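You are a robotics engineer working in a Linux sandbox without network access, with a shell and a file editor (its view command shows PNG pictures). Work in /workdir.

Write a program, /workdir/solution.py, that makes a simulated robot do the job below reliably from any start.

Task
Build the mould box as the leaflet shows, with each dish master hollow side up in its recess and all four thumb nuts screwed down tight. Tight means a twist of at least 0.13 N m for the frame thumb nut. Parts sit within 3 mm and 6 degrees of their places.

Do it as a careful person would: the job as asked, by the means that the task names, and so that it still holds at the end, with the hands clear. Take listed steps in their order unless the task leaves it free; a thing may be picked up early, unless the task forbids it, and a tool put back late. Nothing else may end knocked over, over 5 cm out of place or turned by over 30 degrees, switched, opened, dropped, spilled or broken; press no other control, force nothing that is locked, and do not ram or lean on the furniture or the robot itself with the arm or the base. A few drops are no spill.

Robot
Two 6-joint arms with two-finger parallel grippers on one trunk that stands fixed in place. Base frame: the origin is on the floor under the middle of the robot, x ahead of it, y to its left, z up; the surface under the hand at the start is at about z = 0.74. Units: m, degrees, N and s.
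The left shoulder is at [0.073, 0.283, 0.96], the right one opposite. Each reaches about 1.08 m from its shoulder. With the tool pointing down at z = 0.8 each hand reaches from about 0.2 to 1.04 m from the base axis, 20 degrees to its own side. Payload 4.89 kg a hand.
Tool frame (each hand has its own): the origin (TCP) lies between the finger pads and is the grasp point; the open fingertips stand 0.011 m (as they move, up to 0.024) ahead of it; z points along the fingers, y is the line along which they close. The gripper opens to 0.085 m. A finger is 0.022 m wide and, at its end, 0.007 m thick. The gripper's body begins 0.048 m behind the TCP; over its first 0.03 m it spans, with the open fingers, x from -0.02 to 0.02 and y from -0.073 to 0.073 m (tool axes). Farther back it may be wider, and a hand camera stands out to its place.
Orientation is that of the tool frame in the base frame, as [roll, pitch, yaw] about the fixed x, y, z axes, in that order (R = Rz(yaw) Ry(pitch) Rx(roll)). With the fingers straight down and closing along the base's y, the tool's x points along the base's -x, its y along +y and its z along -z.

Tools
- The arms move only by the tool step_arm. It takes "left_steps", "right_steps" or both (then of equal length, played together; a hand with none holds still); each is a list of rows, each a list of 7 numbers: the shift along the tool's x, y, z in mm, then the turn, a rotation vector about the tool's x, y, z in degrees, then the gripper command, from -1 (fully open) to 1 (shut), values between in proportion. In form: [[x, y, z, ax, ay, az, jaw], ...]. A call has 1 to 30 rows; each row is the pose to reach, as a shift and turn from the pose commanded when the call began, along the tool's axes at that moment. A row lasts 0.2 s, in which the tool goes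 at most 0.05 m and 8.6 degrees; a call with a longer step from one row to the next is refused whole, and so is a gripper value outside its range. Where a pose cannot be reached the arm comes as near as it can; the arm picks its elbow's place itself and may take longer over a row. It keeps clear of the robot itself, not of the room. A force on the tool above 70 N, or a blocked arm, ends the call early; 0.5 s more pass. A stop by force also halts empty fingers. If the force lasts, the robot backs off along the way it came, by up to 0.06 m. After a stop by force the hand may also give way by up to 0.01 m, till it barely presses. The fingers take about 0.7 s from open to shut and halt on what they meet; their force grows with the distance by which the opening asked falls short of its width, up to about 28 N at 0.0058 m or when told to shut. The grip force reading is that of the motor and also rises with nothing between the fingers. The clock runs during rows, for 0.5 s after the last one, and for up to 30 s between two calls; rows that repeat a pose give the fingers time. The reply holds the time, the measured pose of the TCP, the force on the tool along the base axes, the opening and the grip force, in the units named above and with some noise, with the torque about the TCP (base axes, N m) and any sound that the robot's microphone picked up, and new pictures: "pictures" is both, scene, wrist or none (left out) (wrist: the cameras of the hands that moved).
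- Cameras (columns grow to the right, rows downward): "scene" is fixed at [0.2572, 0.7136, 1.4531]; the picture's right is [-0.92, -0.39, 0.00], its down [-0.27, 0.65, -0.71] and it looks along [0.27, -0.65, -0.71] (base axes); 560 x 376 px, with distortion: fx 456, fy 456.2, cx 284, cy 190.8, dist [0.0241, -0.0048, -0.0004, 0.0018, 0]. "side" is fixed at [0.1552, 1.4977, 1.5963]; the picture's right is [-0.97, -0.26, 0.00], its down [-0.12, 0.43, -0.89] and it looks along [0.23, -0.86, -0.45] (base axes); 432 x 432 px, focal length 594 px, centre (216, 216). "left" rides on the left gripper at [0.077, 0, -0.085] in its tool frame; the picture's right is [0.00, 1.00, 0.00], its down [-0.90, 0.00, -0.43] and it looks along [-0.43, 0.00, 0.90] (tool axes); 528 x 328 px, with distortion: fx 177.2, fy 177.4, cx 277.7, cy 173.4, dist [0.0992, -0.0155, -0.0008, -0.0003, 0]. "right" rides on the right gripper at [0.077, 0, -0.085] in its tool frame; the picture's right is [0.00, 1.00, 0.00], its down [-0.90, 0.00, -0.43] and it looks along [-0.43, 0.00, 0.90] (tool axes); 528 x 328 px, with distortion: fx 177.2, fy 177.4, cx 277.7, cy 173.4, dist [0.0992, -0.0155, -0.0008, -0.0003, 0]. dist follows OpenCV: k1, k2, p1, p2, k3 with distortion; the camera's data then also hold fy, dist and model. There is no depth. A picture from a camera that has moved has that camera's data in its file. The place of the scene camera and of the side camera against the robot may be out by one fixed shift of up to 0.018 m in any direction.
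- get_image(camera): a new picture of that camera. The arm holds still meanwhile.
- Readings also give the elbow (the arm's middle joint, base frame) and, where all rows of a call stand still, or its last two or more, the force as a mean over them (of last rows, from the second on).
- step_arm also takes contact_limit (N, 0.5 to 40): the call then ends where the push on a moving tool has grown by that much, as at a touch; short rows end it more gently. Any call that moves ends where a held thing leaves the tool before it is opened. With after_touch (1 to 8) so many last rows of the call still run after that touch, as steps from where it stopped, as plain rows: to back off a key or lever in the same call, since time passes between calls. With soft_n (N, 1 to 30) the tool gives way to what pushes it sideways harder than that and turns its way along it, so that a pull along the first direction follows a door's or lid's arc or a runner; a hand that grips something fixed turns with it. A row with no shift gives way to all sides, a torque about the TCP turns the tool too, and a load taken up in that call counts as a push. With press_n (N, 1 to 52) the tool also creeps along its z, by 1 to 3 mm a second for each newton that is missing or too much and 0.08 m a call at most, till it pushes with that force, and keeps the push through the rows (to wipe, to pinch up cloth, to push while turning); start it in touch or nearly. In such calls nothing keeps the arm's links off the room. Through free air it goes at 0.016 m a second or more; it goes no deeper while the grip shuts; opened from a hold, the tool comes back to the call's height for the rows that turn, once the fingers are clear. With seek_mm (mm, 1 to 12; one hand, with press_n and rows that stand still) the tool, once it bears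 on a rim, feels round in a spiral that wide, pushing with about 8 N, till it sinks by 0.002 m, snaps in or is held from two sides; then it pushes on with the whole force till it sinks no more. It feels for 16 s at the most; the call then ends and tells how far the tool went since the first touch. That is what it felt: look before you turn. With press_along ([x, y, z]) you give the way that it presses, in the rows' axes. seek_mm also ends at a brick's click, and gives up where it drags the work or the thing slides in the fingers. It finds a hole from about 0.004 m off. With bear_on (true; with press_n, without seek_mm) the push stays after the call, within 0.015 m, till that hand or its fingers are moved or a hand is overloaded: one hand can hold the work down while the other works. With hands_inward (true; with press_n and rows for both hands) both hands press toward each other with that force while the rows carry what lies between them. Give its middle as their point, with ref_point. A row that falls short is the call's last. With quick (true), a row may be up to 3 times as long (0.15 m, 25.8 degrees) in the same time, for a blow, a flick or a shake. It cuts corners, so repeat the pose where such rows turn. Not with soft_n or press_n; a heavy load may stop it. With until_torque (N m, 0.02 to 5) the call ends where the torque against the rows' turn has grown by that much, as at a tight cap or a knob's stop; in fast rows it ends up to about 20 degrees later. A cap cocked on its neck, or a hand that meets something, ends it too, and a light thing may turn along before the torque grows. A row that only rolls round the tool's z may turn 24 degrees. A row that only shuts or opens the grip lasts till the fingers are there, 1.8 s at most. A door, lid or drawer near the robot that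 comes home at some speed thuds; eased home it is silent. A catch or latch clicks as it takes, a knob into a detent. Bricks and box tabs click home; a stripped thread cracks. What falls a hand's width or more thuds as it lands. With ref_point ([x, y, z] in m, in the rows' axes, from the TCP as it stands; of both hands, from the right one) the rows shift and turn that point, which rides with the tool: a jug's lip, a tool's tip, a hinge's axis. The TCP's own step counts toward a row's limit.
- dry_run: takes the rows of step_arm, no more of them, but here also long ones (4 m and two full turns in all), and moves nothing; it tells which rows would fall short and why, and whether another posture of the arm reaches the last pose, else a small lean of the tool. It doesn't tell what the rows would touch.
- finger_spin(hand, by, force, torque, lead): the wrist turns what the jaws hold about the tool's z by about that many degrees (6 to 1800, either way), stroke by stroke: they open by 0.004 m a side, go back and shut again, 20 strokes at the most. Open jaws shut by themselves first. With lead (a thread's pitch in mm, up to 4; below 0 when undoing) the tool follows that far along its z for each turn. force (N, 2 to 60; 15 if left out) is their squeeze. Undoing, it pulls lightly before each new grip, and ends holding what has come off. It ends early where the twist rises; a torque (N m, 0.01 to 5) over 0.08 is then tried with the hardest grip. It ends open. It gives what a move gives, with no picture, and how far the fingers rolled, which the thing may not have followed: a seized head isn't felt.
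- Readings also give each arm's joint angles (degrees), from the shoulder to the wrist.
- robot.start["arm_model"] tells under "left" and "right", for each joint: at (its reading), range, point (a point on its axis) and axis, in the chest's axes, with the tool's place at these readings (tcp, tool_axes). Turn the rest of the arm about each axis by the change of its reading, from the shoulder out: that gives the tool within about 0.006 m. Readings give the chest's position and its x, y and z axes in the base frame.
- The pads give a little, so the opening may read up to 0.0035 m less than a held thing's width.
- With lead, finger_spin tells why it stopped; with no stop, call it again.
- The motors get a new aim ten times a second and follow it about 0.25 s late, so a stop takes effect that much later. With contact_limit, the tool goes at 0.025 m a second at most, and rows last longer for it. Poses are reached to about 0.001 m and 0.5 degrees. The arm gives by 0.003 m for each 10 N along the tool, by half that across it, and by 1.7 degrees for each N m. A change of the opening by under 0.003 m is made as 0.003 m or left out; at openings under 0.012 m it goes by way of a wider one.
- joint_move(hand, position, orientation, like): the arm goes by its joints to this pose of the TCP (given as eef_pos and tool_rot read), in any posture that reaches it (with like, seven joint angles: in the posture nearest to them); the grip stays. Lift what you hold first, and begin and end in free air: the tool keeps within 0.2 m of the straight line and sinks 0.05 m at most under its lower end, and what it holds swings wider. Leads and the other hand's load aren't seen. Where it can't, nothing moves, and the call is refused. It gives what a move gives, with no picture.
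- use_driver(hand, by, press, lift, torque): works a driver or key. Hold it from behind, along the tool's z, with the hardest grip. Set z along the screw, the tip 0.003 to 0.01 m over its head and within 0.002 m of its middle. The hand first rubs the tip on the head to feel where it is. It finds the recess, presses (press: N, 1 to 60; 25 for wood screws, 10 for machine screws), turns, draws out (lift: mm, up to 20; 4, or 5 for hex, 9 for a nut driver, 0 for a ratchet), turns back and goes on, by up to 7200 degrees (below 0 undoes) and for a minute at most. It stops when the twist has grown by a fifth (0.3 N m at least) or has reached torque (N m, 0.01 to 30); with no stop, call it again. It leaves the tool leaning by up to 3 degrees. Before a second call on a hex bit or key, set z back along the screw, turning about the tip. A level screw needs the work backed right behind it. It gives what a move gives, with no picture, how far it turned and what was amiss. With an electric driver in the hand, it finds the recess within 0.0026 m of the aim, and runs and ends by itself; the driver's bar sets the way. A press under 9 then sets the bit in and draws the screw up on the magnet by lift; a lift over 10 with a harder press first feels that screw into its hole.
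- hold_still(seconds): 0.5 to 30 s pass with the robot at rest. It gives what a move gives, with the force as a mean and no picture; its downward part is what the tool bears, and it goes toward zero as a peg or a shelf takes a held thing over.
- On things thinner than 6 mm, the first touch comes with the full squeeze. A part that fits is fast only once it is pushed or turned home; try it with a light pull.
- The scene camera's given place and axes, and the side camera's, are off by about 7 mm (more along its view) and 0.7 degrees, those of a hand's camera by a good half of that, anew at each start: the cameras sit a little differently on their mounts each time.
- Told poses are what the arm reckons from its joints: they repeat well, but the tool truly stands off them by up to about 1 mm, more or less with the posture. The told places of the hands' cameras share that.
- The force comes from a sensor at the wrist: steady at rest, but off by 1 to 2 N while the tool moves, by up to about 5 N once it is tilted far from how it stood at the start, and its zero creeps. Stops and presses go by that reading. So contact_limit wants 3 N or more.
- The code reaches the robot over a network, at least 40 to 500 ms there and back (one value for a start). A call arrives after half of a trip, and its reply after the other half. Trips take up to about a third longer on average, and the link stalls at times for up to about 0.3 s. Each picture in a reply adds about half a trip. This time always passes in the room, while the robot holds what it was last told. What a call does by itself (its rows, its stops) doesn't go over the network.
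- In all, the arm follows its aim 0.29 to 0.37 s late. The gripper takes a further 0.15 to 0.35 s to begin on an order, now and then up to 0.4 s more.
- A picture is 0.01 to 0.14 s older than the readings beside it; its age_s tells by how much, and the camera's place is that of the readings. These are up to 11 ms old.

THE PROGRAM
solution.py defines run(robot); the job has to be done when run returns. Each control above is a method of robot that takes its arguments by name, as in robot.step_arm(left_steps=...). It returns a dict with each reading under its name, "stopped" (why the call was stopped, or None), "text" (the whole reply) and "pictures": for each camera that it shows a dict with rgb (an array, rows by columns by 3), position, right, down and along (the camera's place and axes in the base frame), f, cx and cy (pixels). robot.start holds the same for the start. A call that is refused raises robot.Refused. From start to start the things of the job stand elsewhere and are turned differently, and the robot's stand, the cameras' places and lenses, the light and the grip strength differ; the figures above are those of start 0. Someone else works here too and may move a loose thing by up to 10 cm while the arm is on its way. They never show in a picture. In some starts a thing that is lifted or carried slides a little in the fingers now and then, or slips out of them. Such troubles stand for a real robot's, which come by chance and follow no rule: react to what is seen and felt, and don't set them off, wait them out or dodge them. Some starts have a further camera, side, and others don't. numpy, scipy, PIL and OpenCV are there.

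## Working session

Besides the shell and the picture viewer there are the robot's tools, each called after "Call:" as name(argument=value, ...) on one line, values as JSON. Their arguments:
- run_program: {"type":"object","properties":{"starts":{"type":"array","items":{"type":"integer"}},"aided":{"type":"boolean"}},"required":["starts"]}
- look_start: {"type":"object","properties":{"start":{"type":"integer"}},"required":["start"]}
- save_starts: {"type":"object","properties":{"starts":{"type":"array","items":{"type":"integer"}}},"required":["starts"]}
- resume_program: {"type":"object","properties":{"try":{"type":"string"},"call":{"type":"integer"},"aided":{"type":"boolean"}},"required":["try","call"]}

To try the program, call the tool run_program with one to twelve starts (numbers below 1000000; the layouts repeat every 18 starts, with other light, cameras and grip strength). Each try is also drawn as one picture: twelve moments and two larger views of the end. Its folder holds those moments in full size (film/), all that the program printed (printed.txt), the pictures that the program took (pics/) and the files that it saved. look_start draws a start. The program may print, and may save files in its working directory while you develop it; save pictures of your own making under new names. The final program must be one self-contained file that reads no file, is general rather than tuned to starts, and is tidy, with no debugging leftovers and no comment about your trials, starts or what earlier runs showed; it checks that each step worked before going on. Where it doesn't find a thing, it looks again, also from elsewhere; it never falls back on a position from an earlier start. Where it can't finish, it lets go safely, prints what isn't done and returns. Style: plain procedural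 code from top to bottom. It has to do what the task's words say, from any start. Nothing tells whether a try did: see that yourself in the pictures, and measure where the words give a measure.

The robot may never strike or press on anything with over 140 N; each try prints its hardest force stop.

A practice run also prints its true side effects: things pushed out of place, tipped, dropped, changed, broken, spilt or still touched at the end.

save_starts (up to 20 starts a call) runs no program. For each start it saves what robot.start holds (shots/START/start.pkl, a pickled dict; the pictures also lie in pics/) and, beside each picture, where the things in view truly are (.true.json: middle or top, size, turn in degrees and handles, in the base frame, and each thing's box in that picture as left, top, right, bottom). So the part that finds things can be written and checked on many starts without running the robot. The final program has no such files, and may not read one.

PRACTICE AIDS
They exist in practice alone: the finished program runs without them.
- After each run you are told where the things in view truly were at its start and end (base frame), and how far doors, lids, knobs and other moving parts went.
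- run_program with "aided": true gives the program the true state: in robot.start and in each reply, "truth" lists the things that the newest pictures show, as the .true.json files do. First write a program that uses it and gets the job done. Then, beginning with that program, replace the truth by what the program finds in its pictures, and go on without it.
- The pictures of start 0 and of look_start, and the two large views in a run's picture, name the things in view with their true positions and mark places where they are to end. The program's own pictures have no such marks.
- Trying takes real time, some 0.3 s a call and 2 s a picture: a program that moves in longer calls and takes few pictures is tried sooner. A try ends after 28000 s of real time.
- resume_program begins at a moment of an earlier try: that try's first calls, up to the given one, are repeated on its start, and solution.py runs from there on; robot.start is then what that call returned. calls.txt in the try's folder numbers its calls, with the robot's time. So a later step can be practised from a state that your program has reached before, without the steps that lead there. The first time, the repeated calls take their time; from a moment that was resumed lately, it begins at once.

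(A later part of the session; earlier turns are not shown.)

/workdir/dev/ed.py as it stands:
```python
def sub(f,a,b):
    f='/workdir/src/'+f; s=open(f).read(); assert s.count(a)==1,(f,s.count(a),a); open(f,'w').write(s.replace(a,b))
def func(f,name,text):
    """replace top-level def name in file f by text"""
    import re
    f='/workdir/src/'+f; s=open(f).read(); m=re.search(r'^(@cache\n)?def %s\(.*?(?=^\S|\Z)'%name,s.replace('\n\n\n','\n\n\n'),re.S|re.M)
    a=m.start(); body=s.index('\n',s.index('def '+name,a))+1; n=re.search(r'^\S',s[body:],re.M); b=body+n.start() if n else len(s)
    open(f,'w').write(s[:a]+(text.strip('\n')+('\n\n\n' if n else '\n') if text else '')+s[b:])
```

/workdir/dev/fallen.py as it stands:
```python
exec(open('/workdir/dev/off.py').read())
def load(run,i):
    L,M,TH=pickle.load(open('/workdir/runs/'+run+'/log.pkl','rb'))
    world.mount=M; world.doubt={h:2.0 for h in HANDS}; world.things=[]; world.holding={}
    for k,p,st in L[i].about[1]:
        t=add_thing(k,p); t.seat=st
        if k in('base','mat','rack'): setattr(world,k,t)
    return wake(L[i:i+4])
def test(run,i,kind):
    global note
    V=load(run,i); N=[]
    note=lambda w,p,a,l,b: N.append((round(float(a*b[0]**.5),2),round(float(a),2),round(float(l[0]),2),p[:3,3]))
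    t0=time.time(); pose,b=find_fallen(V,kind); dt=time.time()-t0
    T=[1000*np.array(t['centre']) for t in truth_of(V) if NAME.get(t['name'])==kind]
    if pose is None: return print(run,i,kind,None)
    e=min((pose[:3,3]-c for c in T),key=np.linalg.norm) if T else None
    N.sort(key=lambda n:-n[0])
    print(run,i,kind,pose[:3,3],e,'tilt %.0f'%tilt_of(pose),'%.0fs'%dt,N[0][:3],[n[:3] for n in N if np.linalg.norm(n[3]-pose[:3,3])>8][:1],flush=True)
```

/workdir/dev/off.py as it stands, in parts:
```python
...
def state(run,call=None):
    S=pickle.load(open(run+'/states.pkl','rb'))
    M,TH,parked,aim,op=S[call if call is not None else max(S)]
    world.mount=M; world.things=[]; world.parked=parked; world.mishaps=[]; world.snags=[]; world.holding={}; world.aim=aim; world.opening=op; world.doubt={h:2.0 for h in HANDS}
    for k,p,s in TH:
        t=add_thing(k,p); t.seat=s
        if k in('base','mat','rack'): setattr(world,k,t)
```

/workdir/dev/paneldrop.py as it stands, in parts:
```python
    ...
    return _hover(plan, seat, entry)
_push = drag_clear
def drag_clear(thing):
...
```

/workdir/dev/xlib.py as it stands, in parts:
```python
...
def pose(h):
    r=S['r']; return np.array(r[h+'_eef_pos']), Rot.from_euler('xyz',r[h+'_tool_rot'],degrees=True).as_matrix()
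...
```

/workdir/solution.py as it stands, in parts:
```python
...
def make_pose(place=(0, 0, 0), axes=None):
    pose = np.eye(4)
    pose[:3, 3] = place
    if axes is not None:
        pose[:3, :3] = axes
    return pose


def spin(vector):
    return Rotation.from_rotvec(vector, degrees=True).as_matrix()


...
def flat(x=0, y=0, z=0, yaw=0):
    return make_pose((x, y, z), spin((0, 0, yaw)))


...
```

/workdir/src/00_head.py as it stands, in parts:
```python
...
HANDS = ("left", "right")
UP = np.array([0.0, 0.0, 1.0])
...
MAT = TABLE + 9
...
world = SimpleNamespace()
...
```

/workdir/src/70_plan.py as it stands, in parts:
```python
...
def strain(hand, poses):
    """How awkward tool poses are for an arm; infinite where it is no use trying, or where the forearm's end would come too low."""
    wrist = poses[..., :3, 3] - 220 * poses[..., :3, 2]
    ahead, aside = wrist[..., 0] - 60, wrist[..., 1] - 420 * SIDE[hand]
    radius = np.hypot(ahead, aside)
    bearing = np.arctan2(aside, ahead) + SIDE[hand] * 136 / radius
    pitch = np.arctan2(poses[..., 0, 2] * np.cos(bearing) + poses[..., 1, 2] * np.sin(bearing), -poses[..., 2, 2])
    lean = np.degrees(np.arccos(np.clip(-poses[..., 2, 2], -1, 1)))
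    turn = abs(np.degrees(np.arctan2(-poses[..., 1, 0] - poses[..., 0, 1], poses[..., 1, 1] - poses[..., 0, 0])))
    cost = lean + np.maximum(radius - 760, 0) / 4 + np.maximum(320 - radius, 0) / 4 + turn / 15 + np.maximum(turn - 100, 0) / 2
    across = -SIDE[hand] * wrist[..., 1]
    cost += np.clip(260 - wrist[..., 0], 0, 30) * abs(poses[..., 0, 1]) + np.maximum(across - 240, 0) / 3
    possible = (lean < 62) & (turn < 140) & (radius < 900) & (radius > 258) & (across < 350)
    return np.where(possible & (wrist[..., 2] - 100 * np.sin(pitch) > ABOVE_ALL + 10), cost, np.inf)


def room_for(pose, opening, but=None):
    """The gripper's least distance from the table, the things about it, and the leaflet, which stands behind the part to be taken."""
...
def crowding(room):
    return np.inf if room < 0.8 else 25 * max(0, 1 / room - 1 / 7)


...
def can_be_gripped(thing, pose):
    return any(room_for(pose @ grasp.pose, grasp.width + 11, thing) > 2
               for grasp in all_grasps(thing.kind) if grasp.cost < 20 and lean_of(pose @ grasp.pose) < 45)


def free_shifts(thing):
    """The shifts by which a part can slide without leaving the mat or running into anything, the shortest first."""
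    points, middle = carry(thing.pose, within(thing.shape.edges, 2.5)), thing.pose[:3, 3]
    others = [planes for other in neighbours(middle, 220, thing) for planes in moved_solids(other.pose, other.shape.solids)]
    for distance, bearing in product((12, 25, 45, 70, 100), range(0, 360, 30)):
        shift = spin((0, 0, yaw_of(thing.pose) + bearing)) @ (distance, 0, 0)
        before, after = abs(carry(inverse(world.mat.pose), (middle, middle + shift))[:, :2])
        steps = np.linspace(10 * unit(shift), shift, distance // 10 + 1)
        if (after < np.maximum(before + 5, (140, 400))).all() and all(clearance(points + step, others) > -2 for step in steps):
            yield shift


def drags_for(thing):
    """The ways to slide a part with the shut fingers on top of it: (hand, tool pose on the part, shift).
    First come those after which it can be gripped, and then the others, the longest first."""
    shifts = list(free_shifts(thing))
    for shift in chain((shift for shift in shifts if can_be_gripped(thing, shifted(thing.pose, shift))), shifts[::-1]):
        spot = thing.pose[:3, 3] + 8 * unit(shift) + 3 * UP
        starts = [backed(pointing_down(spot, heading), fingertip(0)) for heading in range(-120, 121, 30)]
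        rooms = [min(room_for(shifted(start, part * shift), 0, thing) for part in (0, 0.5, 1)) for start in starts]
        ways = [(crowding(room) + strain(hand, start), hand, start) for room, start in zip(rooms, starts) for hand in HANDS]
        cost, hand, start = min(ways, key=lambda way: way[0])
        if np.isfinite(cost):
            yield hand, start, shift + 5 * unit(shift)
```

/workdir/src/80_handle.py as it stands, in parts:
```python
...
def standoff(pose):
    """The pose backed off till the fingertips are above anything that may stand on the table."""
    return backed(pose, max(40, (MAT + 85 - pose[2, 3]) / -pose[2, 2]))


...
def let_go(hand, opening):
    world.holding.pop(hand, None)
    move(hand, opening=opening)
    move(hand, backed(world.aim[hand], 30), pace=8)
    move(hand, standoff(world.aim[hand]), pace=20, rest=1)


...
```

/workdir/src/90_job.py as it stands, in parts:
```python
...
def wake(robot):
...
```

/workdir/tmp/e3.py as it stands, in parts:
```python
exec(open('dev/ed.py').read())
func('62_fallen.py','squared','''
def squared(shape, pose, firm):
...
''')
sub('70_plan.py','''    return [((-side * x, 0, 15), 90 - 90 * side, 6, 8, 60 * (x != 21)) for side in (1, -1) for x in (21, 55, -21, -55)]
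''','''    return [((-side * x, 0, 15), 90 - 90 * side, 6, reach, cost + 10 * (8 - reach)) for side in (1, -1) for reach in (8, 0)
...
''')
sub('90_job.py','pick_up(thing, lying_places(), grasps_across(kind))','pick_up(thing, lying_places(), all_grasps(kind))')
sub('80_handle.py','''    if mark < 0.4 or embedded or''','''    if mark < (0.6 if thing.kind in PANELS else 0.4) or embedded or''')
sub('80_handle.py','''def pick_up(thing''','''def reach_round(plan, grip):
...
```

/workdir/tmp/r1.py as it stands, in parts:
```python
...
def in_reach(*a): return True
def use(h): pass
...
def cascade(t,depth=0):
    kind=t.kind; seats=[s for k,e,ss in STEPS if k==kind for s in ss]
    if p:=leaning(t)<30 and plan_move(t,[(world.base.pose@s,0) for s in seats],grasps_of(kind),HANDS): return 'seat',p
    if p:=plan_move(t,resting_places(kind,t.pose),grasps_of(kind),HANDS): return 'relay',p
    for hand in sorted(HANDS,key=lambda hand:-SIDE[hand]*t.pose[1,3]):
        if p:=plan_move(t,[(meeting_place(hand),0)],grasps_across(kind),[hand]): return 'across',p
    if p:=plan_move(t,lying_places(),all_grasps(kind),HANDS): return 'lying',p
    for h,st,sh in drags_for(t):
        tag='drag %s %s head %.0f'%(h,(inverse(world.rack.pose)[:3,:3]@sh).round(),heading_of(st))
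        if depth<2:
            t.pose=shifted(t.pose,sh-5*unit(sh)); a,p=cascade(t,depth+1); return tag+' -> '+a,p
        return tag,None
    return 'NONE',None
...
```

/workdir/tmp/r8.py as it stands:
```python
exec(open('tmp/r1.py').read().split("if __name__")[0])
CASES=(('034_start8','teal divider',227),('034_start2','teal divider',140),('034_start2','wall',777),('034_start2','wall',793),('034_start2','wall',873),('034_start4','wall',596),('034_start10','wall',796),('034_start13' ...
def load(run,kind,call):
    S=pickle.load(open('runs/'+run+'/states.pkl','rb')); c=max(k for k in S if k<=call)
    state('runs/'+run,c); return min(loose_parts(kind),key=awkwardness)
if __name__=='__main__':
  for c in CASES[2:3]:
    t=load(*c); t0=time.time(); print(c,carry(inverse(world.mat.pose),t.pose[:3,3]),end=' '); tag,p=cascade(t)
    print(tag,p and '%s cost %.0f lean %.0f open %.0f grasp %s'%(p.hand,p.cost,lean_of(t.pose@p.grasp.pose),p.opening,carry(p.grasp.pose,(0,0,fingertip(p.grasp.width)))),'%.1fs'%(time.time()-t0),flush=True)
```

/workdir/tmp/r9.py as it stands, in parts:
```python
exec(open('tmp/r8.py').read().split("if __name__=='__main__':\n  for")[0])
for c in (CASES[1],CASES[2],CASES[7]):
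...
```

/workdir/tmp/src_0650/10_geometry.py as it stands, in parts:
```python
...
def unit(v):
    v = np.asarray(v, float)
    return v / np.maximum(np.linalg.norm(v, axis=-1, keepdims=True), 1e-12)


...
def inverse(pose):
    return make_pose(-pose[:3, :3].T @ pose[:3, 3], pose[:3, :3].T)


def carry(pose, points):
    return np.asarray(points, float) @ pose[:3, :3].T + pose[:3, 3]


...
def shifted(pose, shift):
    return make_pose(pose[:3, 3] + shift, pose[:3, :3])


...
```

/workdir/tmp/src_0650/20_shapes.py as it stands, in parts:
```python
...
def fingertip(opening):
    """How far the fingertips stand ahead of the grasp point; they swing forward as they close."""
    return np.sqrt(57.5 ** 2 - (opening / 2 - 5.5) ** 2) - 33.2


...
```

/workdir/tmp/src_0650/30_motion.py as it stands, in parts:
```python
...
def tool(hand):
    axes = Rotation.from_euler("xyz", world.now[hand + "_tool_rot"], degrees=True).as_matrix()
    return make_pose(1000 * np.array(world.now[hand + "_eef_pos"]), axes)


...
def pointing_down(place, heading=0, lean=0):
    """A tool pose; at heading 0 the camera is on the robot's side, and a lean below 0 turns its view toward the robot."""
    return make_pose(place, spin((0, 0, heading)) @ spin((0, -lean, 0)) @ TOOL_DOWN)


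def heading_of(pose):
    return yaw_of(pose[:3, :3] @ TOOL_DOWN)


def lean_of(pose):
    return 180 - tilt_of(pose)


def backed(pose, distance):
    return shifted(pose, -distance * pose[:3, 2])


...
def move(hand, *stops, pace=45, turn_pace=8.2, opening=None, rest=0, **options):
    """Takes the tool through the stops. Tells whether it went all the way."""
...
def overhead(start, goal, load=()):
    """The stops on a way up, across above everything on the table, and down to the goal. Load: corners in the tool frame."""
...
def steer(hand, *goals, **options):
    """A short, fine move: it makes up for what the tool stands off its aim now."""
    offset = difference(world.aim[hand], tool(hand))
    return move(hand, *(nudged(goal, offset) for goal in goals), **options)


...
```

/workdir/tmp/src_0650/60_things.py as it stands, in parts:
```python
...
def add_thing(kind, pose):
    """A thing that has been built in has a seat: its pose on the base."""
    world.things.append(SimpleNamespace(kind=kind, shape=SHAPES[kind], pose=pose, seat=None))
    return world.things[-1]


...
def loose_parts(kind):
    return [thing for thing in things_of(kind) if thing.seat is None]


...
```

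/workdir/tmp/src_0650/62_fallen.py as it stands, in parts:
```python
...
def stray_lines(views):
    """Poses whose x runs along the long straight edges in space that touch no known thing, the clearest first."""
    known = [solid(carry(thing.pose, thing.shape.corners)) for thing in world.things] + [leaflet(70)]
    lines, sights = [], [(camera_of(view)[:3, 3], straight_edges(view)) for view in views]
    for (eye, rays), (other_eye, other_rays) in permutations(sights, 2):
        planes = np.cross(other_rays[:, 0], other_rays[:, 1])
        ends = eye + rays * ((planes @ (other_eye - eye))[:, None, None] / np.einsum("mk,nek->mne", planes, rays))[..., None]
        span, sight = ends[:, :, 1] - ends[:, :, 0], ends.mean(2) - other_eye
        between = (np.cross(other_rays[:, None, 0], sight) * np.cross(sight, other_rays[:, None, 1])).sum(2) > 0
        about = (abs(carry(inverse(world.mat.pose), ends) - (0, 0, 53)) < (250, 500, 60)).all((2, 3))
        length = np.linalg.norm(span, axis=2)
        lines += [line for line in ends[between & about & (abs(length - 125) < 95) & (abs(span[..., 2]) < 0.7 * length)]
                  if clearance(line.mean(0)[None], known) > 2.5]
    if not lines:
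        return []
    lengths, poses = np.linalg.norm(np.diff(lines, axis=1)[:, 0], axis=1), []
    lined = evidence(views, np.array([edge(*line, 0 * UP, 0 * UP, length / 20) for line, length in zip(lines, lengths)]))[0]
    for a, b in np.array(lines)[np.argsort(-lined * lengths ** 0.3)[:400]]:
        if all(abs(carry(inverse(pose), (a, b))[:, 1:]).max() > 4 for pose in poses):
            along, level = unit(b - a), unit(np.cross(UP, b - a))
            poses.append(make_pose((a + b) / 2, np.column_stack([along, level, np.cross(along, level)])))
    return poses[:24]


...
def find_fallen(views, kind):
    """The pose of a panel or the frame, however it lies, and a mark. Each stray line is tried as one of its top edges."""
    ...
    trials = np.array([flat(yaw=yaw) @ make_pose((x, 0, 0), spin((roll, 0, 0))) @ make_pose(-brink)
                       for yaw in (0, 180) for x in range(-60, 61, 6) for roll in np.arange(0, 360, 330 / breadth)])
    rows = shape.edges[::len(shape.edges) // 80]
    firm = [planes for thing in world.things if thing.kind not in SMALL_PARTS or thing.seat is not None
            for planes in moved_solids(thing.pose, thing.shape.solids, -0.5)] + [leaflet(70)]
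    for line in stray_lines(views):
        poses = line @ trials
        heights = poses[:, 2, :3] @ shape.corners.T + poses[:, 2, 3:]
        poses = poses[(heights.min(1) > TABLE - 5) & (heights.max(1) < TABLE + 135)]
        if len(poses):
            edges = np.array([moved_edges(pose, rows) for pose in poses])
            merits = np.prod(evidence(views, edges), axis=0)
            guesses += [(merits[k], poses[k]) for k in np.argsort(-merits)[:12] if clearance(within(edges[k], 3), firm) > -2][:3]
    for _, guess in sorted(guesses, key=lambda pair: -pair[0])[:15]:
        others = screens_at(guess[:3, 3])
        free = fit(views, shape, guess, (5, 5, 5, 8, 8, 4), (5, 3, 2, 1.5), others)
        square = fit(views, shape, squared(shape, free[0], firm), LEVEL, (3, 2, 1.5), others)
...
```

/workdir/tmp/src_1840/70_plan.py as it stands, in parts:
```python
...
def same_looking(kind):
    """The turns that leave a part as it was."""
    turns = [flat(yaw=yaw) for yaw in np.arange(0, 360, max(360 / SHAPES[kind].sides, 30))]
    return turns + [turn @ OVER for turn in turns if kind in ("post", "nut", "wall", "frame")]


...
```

View /workdir/tmp/a.png

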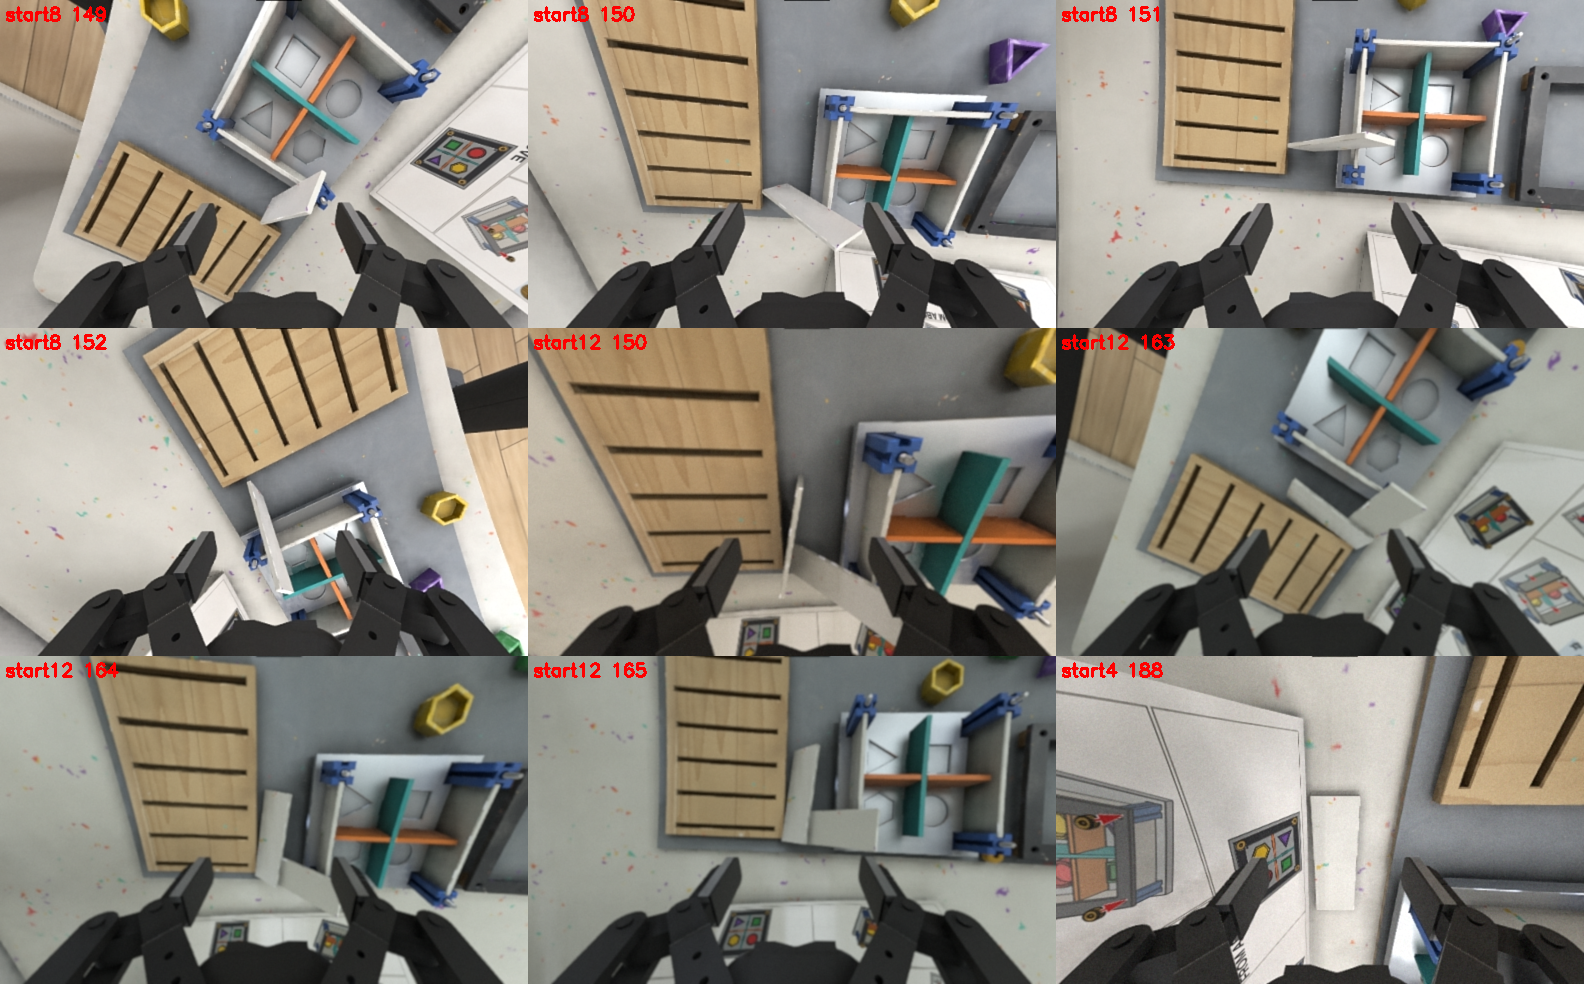

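```bash
cd /workdir; cat tmp/r3.py; cat > tmp/r10.py <<'EOF'
exec(open('tmp/r1.py').read().split("if __name__")[0])
S=pickle.load(open('runs/035_start8/states.pkl','rb')); state('runs/035_start8',720); t=loose_parts('wall')[0]
tag,p=cascade(t); g=t.pose@p.grasp.pose; o=standoff(g); print(tag,p.hand,g[:3,3],'lean',lean_of(g),'head',heading_of(g),'standoff',o[:3,3],'wrist',o[:3,3]-220*o[:3,2])
EOF
python3 tmp/r10.py; python3 - <<'EOF'
from PIL import Image
import numpy as np,glob
f=sorted(glob.glob('/workdir/runs/035_start8/film/*'));print(f)
EOF
```

```text
exec(open('dev/fallen.py').read())
import re
runs=sys.argv[1:]
for run in runs:
    L=pickle.load(open('/workdir/runs/'+run+'/log.pkl','rb'))[0]; seen={}
    lines=open('runs/'+run+'/notes.txt').read().splitlines()
    for a,b in zip(lines,lines[1:]):
        m=re.search(r'ABOUT (\d+)',a); k=re.search(r'FOUND (wall|orange divider|teal divider)',b)
        if not(m and k): continue
        i,kind=int(m[1]),k[1]; V=load(run,i)
        known=[t.pose[:3,3] for t in things_of(kind)]
        T=[t for t in truth_of(V) if NAME.get(t['name'])==kind and all(np.linalg.norm(1000*np.array(t['centre'])-p)>14 for p in known)]
        key=tuple(np.round(np.array(T[0]['centre'])*200)) if T else None
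        seen[key]=seen.get(key,0)+1
        if seen[key]>3: continue
        N=[]; note=lambda w,p,a,t,c: N.append((float(a*t**.5),c,p))
        pose,b=find_fallen(V,kind)
        out='%s %3d %-6s'%(run[4:],i,kind[:6])
        for c in (0,0.03):
            n=max([x for x in N if x[1]==c],key=lambda x:x[0],default=None)
            if n is None: out+=' | none'+' '*28; continue
            t=min(T,key=lambda t:np.linalg.norm(1000*np.array(t['centre'])-n[2][:3,3])) if T else None
            e=n[2][:3,3]-1000*np.array(t['centre']) if t else np.zeros(3)+999
            fold=lambda a:min(a,180-a)
            out+=' | %s%.2f xy %5.1f z %5.1f tilt %3.0f/%3s'%('*' if n[2] is pose else ' ',n[0],np.linalg.norm(e[:2]),e[2],fold(tilt_of(n[2])),t and fold(t.get('tilt',0)))
        print(out,flush=True)
relay right [ 538.5 -439.5  799.9] lean 54.43451216286239 head 6.303628810658884 standoff [ 537.7 -487.2  834. ] wrist [ 534.8 -666.2  962. ]
['/workdir/runs/035_start8/film/00_0s.png', '/workdir/runs/035_start8/film/01_47s.png', '/workdir/runs/035_start8/film/02_116s.png', '/workdir/runs/035_start8/film/03_181s.png', '/workdir/runs/035_start8/film/04_261s.png', '/workdir/runs/035_start8/film/05_362s.png', '/workdir/runs/035_start8/film/06_556s.png', '/workdir/runs/035_start8/film/07_771s.png', '/workdir/runs/035_start8/film/08_951s.png', '/workdir/runs/035_start8/film/09_1117s.png', '/workdir/runs/035_start8/film/10_1376s.png', '/workdir/runs/035_start8/film/11_1608s.png']
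```

```bash
cd /workdir && python3 - <<'EOF'
exec(open('dev/ed.py').read())
func('70_plan.py','drags_for','''
def fingers_for(thing, shift):
    """The ways to slide a part by a shift with the shut fingers: (cost, hand, tool pose, travel, whether they are on top of it).
    They push from behind along one of its axes; on the rack, which is smoother than the mat, they can also drag it from above."""
    way, middle, spots = unit(shift), thing.pose[:3, 3], []
    if abs(way @ thing.pose[:3, :3]).max() > 0.9:
        rear = ((carry(thing.pose, thing.shape.corners) - middle) @ way).min()
        spots.append((middle + (rear - 18) * way - UP, shift + 9 * way, False))
    if middle[2] > MAT + 13:
        spots.append((middle + 8 * way + 3 * UP, shift + 5 * way, True))
    for (spot, travel, on_top), turn in product(spots, range(-180, 181, 90)):
        start = backed(pointing_down(spot, np.degrees(np.arctan2(way[1], way[0])) + turn), fingertip(0))
        room = min(room_for(shifted(start, part * travel), 0, thing) for part in np.linspace(0, 1, 4))
        yield from ((crowding(room) + strain(hand, start), hand, start, travel, on_top) for hand in HANDS)


def slides_for(thing):
    """The best way for each free shift: first those after which the part can be gripped, and then the others, the longest first."""
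    shifts = list(free_shifts(thing))
    for checked, shift in chain(product([True], shifts), product([False], shifts[::-1])):
        cost, *way = min(fingers_for(thing, shift), key=lambda way: way[0], default=[np.inf])
        if np.isfinite(cost) and (not checked or can_be_gripped(thing, shifted(thing.pose, shift))):
            yield way
''')
func('80_handle.py','drag_clear','''
def slide_clear(thing):
    """Gently slides a part that the fingers cannot get round to where they can."""
    for hand, start, shift, on_top in slides_for(thing):
        use(hand)
        if in_reach(hand, overhead(world.aim[hand], start) + [shifted(start, shift)]):
            world.opening[hand] = 0
            travel(hand, standoff(start))
            clear = steer(hand, backed(start, 30), backed(start, -10 * on_top), pace=4, contact_limit=3)
            if on_top:
                move(hand, shifted(world.aim[hand], shift), pace=3, press_n=4)
            elif clear:
                move(hand, shifted(world.aim[hand], shift), pace=5, contact_limit=4)
                move(hand, shifted(world.aim[hand], -6 * unit(shift)))
            thing.pose, world.aim[hand] = shifted(thing.pose, shift), tool(hand)
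            return let_go(hand, 0)
''')
sub('90_job.py','drag_clear','slide_clear')
sub('70_plan.py','(radius > 258) & (across < 350)','(radius > 258) & (across < 350) & (across > -550)')
sub('62_fallen.py','(0, 0, 53)) < (250, 500, 60))','(0, 0, 73)) < (250, 500, 80))')
sub('62_fallen.py','< 0.7 * length','< 0.85 * length')
sub('62_fallen.py','TABLE + 135','TABLE + 165')
s=open('dev/paneldrop.py').read().replace('drag_clear','slide_clear'); open('dev/paneldrop.py','w').write(s)
s=open('tmp/r1.py').read().replace("for h,st,sh in drags_for(t):","for h,st,sh,top in slides_for(t):").replace("tag='drag %s %s head %.0f'%(h,","tag='%s %s %s head %.0f'%('drag' if top else 'push',h,").replace("sh-5*unit(sh)","sh-(5 if top else 9)*unit(sh)"); open('tmp/r1.py','w').write(s)
s=open('tmp/r8.py').read().replace("CASES[2:3]","CASES[:3]+(('035_start2','wall',598),('035_start8','orange divider',76),('035_start12','orange divider',78))"); open('tmp/r8.py','w').write(s)
EOF
(time python3 tmp/r8.py) > tmp/r8.txt 2>&1 &
cd /workdir; cat dev/fallen.py | head -30; grep -n "ABOUT" runs/035_start8/notes.txt | awk '$2>1130' | head -4;  grep -n "ABOUT" runs/035_start12/notes.txt | awk '$2>925' | head -3; wait; cat tmp/r8.txt
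```

```text
exec(open('/workdir/dev/off.py').read())
def load(run,i):
    L,M,TH=pickle.load(open('/workdir/runs/'+run+'/log.pkl','rb'))
    world.mount=M; world.doubt={h:2.0 for h in HANDS}; world.things=[]; world.holding={}
    for k,p,st in L[i].about[1]:
        t=add_thing(k,p); t.seat=st
        if k in('base','mat','rack'): setattr(world,k,t)
    return wake(L[i:i+4])
def test(run,i,kind):
    global note
    V=load(run,i); N=[]
    note=lambda w,p,a,l,b: N.append((round(float(a*b[0]**.5),2),round(float(a),2),round(float(l[0]),2),p[:3,3]))
    t0=time.time(); pose,b=find_fallen(V,kind); dt=time.time()-t0
    T=[1000*np.array(t['centre']) for t in truth_of(V) if NAME.get(t['name'])==kind]
    if pose is None: return print(run,i,kind,None)
    e=min((pose[:3,3]-c for c in T),key=np.linalg.norm) if T else None
    N.sort(key=lambda n:-n[0])
    print(run,i,kind,pose[:3,3],e,'tilt %.0f'%tilt_of(pose),'%.0fs'%dt,N[0][:3],[n[:3] for n in N if np.linalg.norm(n[3]-pose[:3,3])>8][:1],flush=True)
196: 1139 #614   ABOUT 149 [ 720.2 -151.6  916.1]
199: 1162 #622   ABOUT 153 [ 520.1 -289.   748.2]
201: 1183 #630   ABOUT 157 [ 699.6 -302.3  748.3]
203: 1205 #638   ABOUT 161 [ 712.9 -122.8  748.6]
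180:  934 #592   ABOUT 141 [ 581.9 -131.8  917.1]
190: 1018 #636   ABOUT 152 [ 548.7 -144.6  773.3]
202: 1074 #672   ABOUT 163 [ 548.6 -145.5  773.3]
('034_start8', 'teal divider', 227) [ -54.2 -264.3   18.4] drag right [-9. 15. -0.] head 26 -> across right cost 102 lean 0 open 56 grasp [62.  -1.5  3. ] 13.0s
('034_start2', 'teal divider', 140) [ -39.5 -305.5   34.6] drag right [-43.  25.   0.] head -30 -> relay right cost 110 lean 37 open 22 grasp [21.  0.  7.] 5.3s
('034_start2', 'wall', 777) [  25.8 -151.7    2.8] push right [107.  22.  -0.] head -78 -> push right [21.  4. -0.] head -78 -> NONE None 39.9s
('035_start2', 'wall', 598) [-43.7 -52.3   2.5] push left [ 11. -53.   0.] head 12 -> push left [  4. -21.   0.] head 12 -> across right cost 103 lean 0 open 66 grasp [-50.   0.   0.] 52.4s
('035_start8', 'orange divider', 76) [-106.8 -288.2   18.2] drag right [-17.   0.  -0.] head -5 -> across right cost 109 lean 0 open 51 grasp [-22.    1.5   3. ] 6.8s
('035_start12', 'orange divider', 78) [ -47.5 -198.8   20.3] drag left [  0. -17.   0.] head -2 -> across right cost 108 lean 5 open 56 grasp [22.  0.  3.] 6.1s

real	2m3.871s
user	2m3.934s
sys	0m0.120s
```

```bash
cd /workdir && cat > tmp/r11.py <<'EOF'
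exec(open('dev/fallen.py').read())
for a in sys.argv[1:]:
    run,idx=a.split(':')
    for i in idx.split(','): test(run,int(i),'wall')
EOF
(python3 tmp/r11.py 035_start8:149,157,161,153,165,169,173,177,201 > tmp/a.txt 2>&1 &) ; python3 tmp/r11.py 035_start12:141,152,163 035_start4:129,133,141,145,149; sleep 20; cat tmp/a.txt
```

```text
Traceback (most recent call last):
  File "/workdir/tmp/r11.py", line 4, in <module>
    for i in idx.split(','): test(run,int(i),'wall')
                             ~~~~^^^^^^^^^^^^^^^^^^^
  File "<string>", line 13, in test
  File "<string>", line 1074, in find_fallen
  File "<string>", line 12, in <lambda>
TypeError: 'int' object is not subscriptable
Traceback (most recent call last):
  File "/workdir/tmp/r11.py", line 4, in <module>
    for i in idx.split(','): test(run,int(i),'wall')
                             ~~~~^^^^^^^^^^^^^^^^^^^
  File "<string>", line 13, in test
  File "<string>", line 1074, in find_fallen
  File "<string>", line 12, in <lambda>
TypeError: 'int' object is not subscriptable
```

```bash
cd /workdir && sed -i 's/note=lambda w,p,a,l,b: N.append((round(float(a\*b\[0\]\*\*.5),2),round(float(a),2),round(float(l\[0\]),2),p\[:3,3\]))/note=lambda w,p,a,l,c: N.append((round(float(a*l**.5+c),2),round(float(a),2),round(float(l),2),p[:3,3]))/' dev/fallen.py; (python3 tmp/r11.py 035_start8:149,157,161,153,165,169,173,177,201 > tmp/a.txt 2>&1 &) ; python3 tmp/r11.py 035_start12:141,152,163 035_start4:129,133,141,145,149; sleep 20; cat tmp/a.txt
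```

```text
035_start12 141 wall [ 582.8 -114.6  816.4] [-0.2  0.4 -0.6] tilt 41 6s (0.74, 0.82, 0.81) [(0.63, 0.71, 0.8)]
035_start12 152 wall [ 554.  -162.2  776.7] [ 0.  -0.2 -0.3] tilt 3 7s (0.76, 0.89, 0.72) [(0.66, 0.79, 0.69)]
035_start12 163 wall [ 552.1 -150.3  772.9] [ 0.1  0.7 -0.1] tilt 131 6s (0.72, 0.74, 0.86) [(0.56, 0.64, 0.75)]
035_start4 129 wall [516.1  15.9 817.8] [-15.9  -3.1  21.8] tilt 7 7s (0.5, 0.66, 0.51) [(0.49, 0.62, 0.56)]
035_start4 133 wall [ 777.6 -117.   768.5] [-18.4 -10.   25.5] tilt 98 7s (0.67, 0.73, 0.78) [(0.54, 0.65, 0.63)]
035_start8 149 wall [ 720.8 -152.1  823. ] [-0.2 -0.1  1. ] tilt 50 7s (0.79, 0.84, 0.88) [(0.56, 0.61, 0.75)]
035_start8 157 wall [ 720.6 -152.9  823.6] [-0.4 -0.9  1.6] tilt 49 7s (0.78, 0.86, 0.84) [(0.64, 0.72, 0.79)]
035_start8 161 wall [ 597.2 -396.7  809.7] [-123.8 -244.7  -12.3] tilt 136 7s (0.54, 0.61, 0.69) [(0.53, 0.59, 0.7)]
035_start8 153 wall [584.2 -23.3 815.9] [-13.8   0.7  19.9] tilt 11 6s (0.49, 0.62, 0.62) [(0.43, 0.58, 0.53)]
035_start8 165 wall [ 555.6 -403.   770.6] [-165.4 -251.   -51.4] tilt 46 6s (0.53, 0.65, 0.67) [(0.53, 0.64, 0.69)]
035_start8 169 wall [831.5 204.7 777.1] [143.5 150.7 -18.9] tilt 121 6s (0.61, 0.67, 0.77) [(0.61, 0.67, 0.76)]
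035_start8 173 wall [819.2 -22.1 810.9] [131.2 -76.1  14.9] tilt 98 6s (0.64, 0.7, 0.76) [(0.57, 0.66, 0.74)]
035_start8 177 wall [895.6  33.5 760.3] [207.6 -20.5 -35.7] tilt 130 5s (0.64, 0.78, 0.69) [(0.53, 0.65, 0.66)]
Traceback (most recent call last):
  File "/workdir/tmp/r11.py", line 4, in <module>
    for i in idx.split(','): test(run,int(i),'wall')
                             ~~~~^^^^^^^^^^^^^^^^^^^
  File "<string>", line 11, in test
  File "<string>", line 5, in load
AttributeError: 'types.SimpleNamespace' object has no attribute 'about'
```

```bash
cd /workdir && python3 - <<'EOF'
exec(open('dev/ed.py').read())
sub('70_plan.py','''        before, after = abs(carry(inverse(world.mat.pose), (middle, middle + shift))[:, :2])
''','''        on_mat = (abs(carry(inverse(world.mat.pose), (middle, middle + shift))[:, :2]) < (155, 400)).all()
''')
sub('70_plan.py','if (after < np.maximum(before + 5, (140, 400))).all() and all(','if on_mat and all(')
EOF
cat > tmp/r12.py <<'EOF'
exec(open('tmp/r1.py').read().split("if __name__")[0])
def load(run,i):
    S=pickle.load(open('runs/'+run+'/states.pkl','rb')); state('runs/'+run,max(S))
    L,M,TH=pickle.load(open('/workdir/runs/'+run+'/log.pkl','rb')); world.things=[]
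    for k,p,st in L[i].about[1]:
        t=add_thing(k,p); t.seat=st
        if k in('base','mat','rack'): setattr(world,k,t)
    return wake(L[i:i+4])
for run,i in (('035_start8',149),('035_start12',141),('035_start12',163)):
    pose,m=find_fallen(load(run,i),'wall'); t=add_thing('wall',min((pose@u for u in same_looking('wall')),key=tilt_of)); tag,p=cascade(t)
    print(run,i,tag,p and '%s cost %.0f lean %.0f open %.0f grasp %s'%(p.hand,p.cost,lean_of(t.pose@p.grasp.pose),p.opening,carry(p.grasp.pose,(0,0,fingertip(p.grasp.width)))),flush=True)
EOF
python3 tmp/r12.py & python3 tmp/r3.py 034_start0 034_start6 034_start11 035_start16 > tmp/a.txt 2>&1; wait; cut -c1-120 tmp/a.txt
```

```text
035_start8 149 relay right cost 105 lean 50 open 22 grasp [21.  0.  7.]
035_start12 141 relay right cost 126 lean 41 open 22 grasp [21.  0.  7.]
035_start12 163 push left [54. -7. -0.] head -10 -> relay right cost 260 lean 49 open 22 grasp [-55.   0.  15.]
start0  27 orange |  0.80 xy   1.8 z   0.6 tilt   1/  0 | *0.80 xy   1.3 z   0.8 tilt   0/  0
start0  41 teal d | *0.84 xy   0.8 z   0.6 tilt   4/  4 |  0.67 xy   1.6 z  -1.4 tilt   0/  4
start0  83 wall   |  0.82 xy   0.9 z  -0.3 tilt   0/  0 | *0.81 xy   0.8 z   0.6 tilt   0/  0
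start0  97 wall   |  0.82 xy   0.6 z   0.5 tilt  88/ 90 | *0.81 xy   0.6 z   0.0 tilt  90/ 90
start0 104 wall   | none                             | *0.74 xy   1.5 z   0.4 tilt   0/  0
start0 118 wall   | *0.71 xy   1.1 z   1.6 tilt  44/ 44 |  0.29 xy  12.8 z   9.6 tilt   0/ 44
start0 145 wall   |  0.85 xy   0.6 z   0.1 tilt  89/ 90 | *0.84 xy   0.6 z  -0.0 tilt  90/ 90
start0 159 wall   |  0.80 xy   0.5 z  -0.4 tilt   0/  0 | *0.77 xy   0.5 z   1.1 tilt   0/  0
start6  27 orange |  0.84 xy   0.6 z  -0.0 tilt   2/  0 | *0.81 xy   0.2 z  -0.2 tilt   0/  0
start6  41 teal d |  0.83 xy   0.1 z   0.2 tilt   0/  0 | *0.83 xy   0.1 z   0.4 tilt   0/  0
start6  89 wall   |  0.78 xy   0.8 z  -0.5 tilt   0/  0 | *0.78 xy   0.7 z  -0.8 tilt   0/  0
start6 103 wall   |  0.81 xy   0.6 z  -0.5 tilt   0/  0 | *0.80 xy   0.6 z  -0.1 tilt   0/  0
start6 117 wall   | *0.80 xy   0.8 z  -1.4 tilt  82/ 81 |  0.28 xy 266.2 z -20.9 tilt   0/ 81
start6 135 wall   | *0.79 xy   0.2 z  -0.9 tilt  79/ 79 |  0.24 xy 232.9 z  27.0 tilt  49/ 79
start6 149 wall   | *0.81 xy   0.5 z   0.2 tilt  66/ 68 |  0.33 xy   4.8 z   2.0 tilt  90/ 68
start11  27 orange | *0.80 xy   1.2 z   0.7 tilt   4/  3 |  0.70 xy   0.3 z  -2.3 tilt   0/  3
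start11  41 teal d |  0.86 xy   0.6 z   0.4 tilt   0/  0 | *0.87 xy   0.6 z   0.5 tilt   0/  0
start11  96 wall   |  0.85 xy   0.5 z  -0.7 tilt  90/ 90 | *0.85 xy   0.5 z  -0.9 tilt  90/ 90
start11 112 wall   | *0.82 xy   0.6 z   0.5 tilt  77/ 78 |  0.50 xy 194.7 z -18.9 tilt  90/ 78
start11 123 wall   | *0.83 xy   0.6 z   0.5 tilt  77/ 78 |  0.42 xy   4.0 z   8.4 tilt  90/ 78
start11 129 wall   | *0.84 xy   1.0 z  -0.3 tilt  87/ 87 |  0.46 xy   0.6 z   7.2 tilt  90/ 87
start11 140 wall   |  0.87 xy   0.5 z   0.3 tilt  89/ 90 | *0.86 xy   0.5 z  -0.0 tilt  90/ 90
start11 151 wall   |  0.80 xy   0.5 z  -1.2 tilt   0/  0 | *0.78 xy   0.5 z   0.2 tilt   0/  0
start11 158 wall   |  0.81 xy   0.1 z  -0.4 tilt   0/  0 | *0.79 xy   0.2 z   0.7 tilt   0/  0
start11 173 wall   | *0.79 xy   0.6 z  -0.0 tilt  61/ 62 |  0.31 xy   7.0 z   4.1 tilt  90/ 62
start11 186 wall   |  0.79 xy   0.5 z   0.6 tilt   0/  0 | *0.78 xy   0.5 z   1.2 tilt   0/  0
start16  28 orange |  0.84 xy   0.5 z   0.7 tilt   0/  0 | *0.83 xy   0.5 z   0.4 tilt   0/  0
start16  42 teal d |  0.75 xy   0.8 z   1.4 tilt  90/ 90 | *0.74 xy   0.7 z   0.8 tilt  90/ 90
start16  98 wall   |  0.83 xy   0.4 z   0.0 tilt  90/ 90 | *0.83 xy   0.5 z  -0.9 tilt  90/ 90
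start16 114 wall   |  0.81 xy   0.8 z  -0.3 tilt  89/ 90 | *0.80 xy   0.8 z  -1.5 tilt  90/ 90
start16 121 wall   | none                             | *0.71 xy   1.7 z  -0.1 tilt   0/  0
start16 137 wall   |  0.80 xy   0.4 z  -0.6 tilt  89/ 90 | *0.79 xy   0.3 z  -1.4 tilt  90/ 90
start16 148 wall   |  0.80 xy   0.9 z   0.4 tilt   0/  0 | *0.80 xy   0.9 z   0.6 tilt   0/  0
start16 159 wall   |  0.83 xy   0.5 z   0.4 tilt   0/  0 | *0.83 xy   0.5 z   0.7 tilt   0/  0
start16 166 wall   |  0.78 xy   0.6 z   0.3 tilt   0/  0 | *0.78 xy   0.6 z   0.6 tilt   0/  0
start16 180 wall   | *0.82 xy   0.6 z   0.2 tilt  87/ 88 |  0.75 xy   0.7 z  -3.4 tilt  90/ 88
start16 187 wall   | *0.83 xy   0.5 z  -0.3 tilt  89/ 90 | none                            
start16 198 wall   |  0.81 xy   0.6 z  -0.3 tilt   0/  0 | *0.80 xy   0.6 z   0.6 tilt   0/  0
```

```bash
cd /workdir && cat dev/final.py && python3 dev/final.py && wc solution.py && awk 'length>145{print FILENAME": "FNR": "length}' solution.py; grep -n "#" solution.py | cut -c1-150; grep -n -i "note(\|open(\|pickle\|truth\|trial\|debug" solution.py; python3 -m pyflakes solution.py 2>&1 | head
```

```text
"""src/*.py without the note() lines -> solution.py, with a check for unused names"""
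import glob,re,ast,collections
s=''.join(open(f).read() for f in sorted(glob.glob('/workdir/src/*.py')))
s=''.join(l for l in s.splitlines(True) if not re.match(r'\s*note\(',l))
tree=ast.parse(s); open('/workdir/solution.py','w').write(s)
loads=collections.Counter(n.id for n in ast.walk(tree) if isinstance(n,ast.Name) and isinstance(n.ctx,ast.Load))
top=set()
for n in tree.body:
    names=[n.name] if isinstance(n,(ast.FunctionDef,ast.ClassDef)) else [a.asname or a.name for a in n.names] if isinstance(n,(ast.Import,ast.ImportFrom)) else [x.id for x in ast.walk(n) if isinstance(x,ast.Name) and isinstance(x.ctx,ast.Store)] if isinstance(n,ast.Assign) else []
    top|=set(names)
    for a in names:
        if not loads[a] and a!='run': print('unused',a)
import builtins
for f in tree.body:
    if isinstance(f,ast.FunctionDef):
        st={x.id for x in ast.walk(f) if isinstance(x,ast.Name) and isinstance(x.ctx,ast.Store)}|{x.arg for x in ast.walk(f) if isinstance(x,ast.arg)}|{x.name for x in ast.walk(f) if isinstance(x,ast.ExceptHandler)}
        ld={x.id for x in ast.walk(f) if isinstance(x,ast.Name) and isinstance(x.ctx,ast.Load)}
        for a in st-ld-{'_',None}: print('unused local',f.name,a)
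        for a in ld-st-top-set(dir(builtins)): print('undefined',f.name,a)
        for a in st&top-{'x','y','yaw'}: print('shadows',f.name,a)
print(len(s.splitlines()),'lines, longest',max(map(len,s.splitlines())), 'over 150:',sum(len(l)>150 for l in s.splitlines()))
shadows fingers_for travel
1924 lines, longest 140 over 150: 0
 1924 12453 96152 solution.py
36:# ---------------------------------------------------------------- poses (4 x 4 matrices, millimetres, degrees)
97:# ---------------------------------------------------------------- shapes
98:# An edge row holds a point, the edge's direction, the normals of its two faces, and 1 where it is only an outline.
185:# ---------------------------------------------------------------- the parts of the kit
312:# ---------------------------------------------------------------- moving the arms
437:# ---------------------------------------------------------------- pictures
488:# ---------------------------------------------------------------- fitting a shape to the edges in pictures
585:# ---------------------------------------------------------------- finding the base and the frame
672:# ---------------------------------------------------------------- finding the coloured parts
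814:# ---------------------------------------------------------------- keeping track of the things on the table
971:# ---------------------------------------------------------------- finding a panel or the frame wherever it has fallen
1076:# ---------------------------------------------------------------- looking round
1185:# ---------------------------------------------------------------- choosing a hand and a grasp
1218:        # A nut that lies cone up is taken with the fingers' lowest corners, to be swung onto its rim.
1404:# ---------------------------------------------------------------- picking up and setting down
1623:# ---------------------------------------------------------------- building in
1810:# ---------------------------------------------------------------- the job
1812:# The leaflet's steps: the part, how high above its seat it begins to enter, and its seats on the base.
710:    """Moves many trial poses at once till the shape's outline lies on that of its colour. Gives each one's cost and pose."""
732:def trial_poses(shape, seed, level):
791:    costs, poses = fit_outlines(views, shape, *trial_poses(shape, seed, level), level)
1052:    trials = np.array([flat(yaw=yaw) @ make_pose((x, 0, 0), spin((roll, 0, 0))) @ make_pose(-brink)
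1058:        poses = line @ trials
python3.13: No module named pyflakes
```

```bash
cd /workdir && sed -i 's/many trial poses/many candidate poses/; s/trial_poses/candidate_poses/g' src/55_colour.py && sed -i 's/\btrials\b/layings/g' src/62_fallen.py && python3 - <<'EOF'
exec(open('dev/ed.py').read())
sub('70_plan.py','(cost, hand, tool pose, travel, whether','(cost, hand, tool pose, stroke, whether')
sub('70_plan.py','for (spot, travel, on_top), turn','for (spot, stroke, on_top), turn')
sub('70_plan.py','part * travel','part * stroke')
sub('70_plan.py','hand, start, travel, on_top)','hand, start, stroke, on_top)')
s=open('src/62_fallen.py').read()
s=s.replace('''    layings = np.array([flat(yaw=yaw) @ make_pose((x, 0, 0), spin((roll, 0, 0))) @ make_pose(-brink)
                       for yaw''','''    layings = np.array([flat(yaw=yaw) @ make_pose((x, 0, 0), spin((roll, 0, 0))) @ make_pose(-brink)
                        for yaw''')
open('src/62_fallen.py','w').write(s)
EOF
python3 dev/final.py && grep -c trial solution.py; python3 -c "
import runpy; g=runpy.run_path('solution.py'); print('run' in g)"; rm -rf tmp/src_0800; cp -r src tmp/src_0800; cp solution.py tmp/final_C.py
```

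```text
1924 lines, longest 140 over 150: 0
0
True
```

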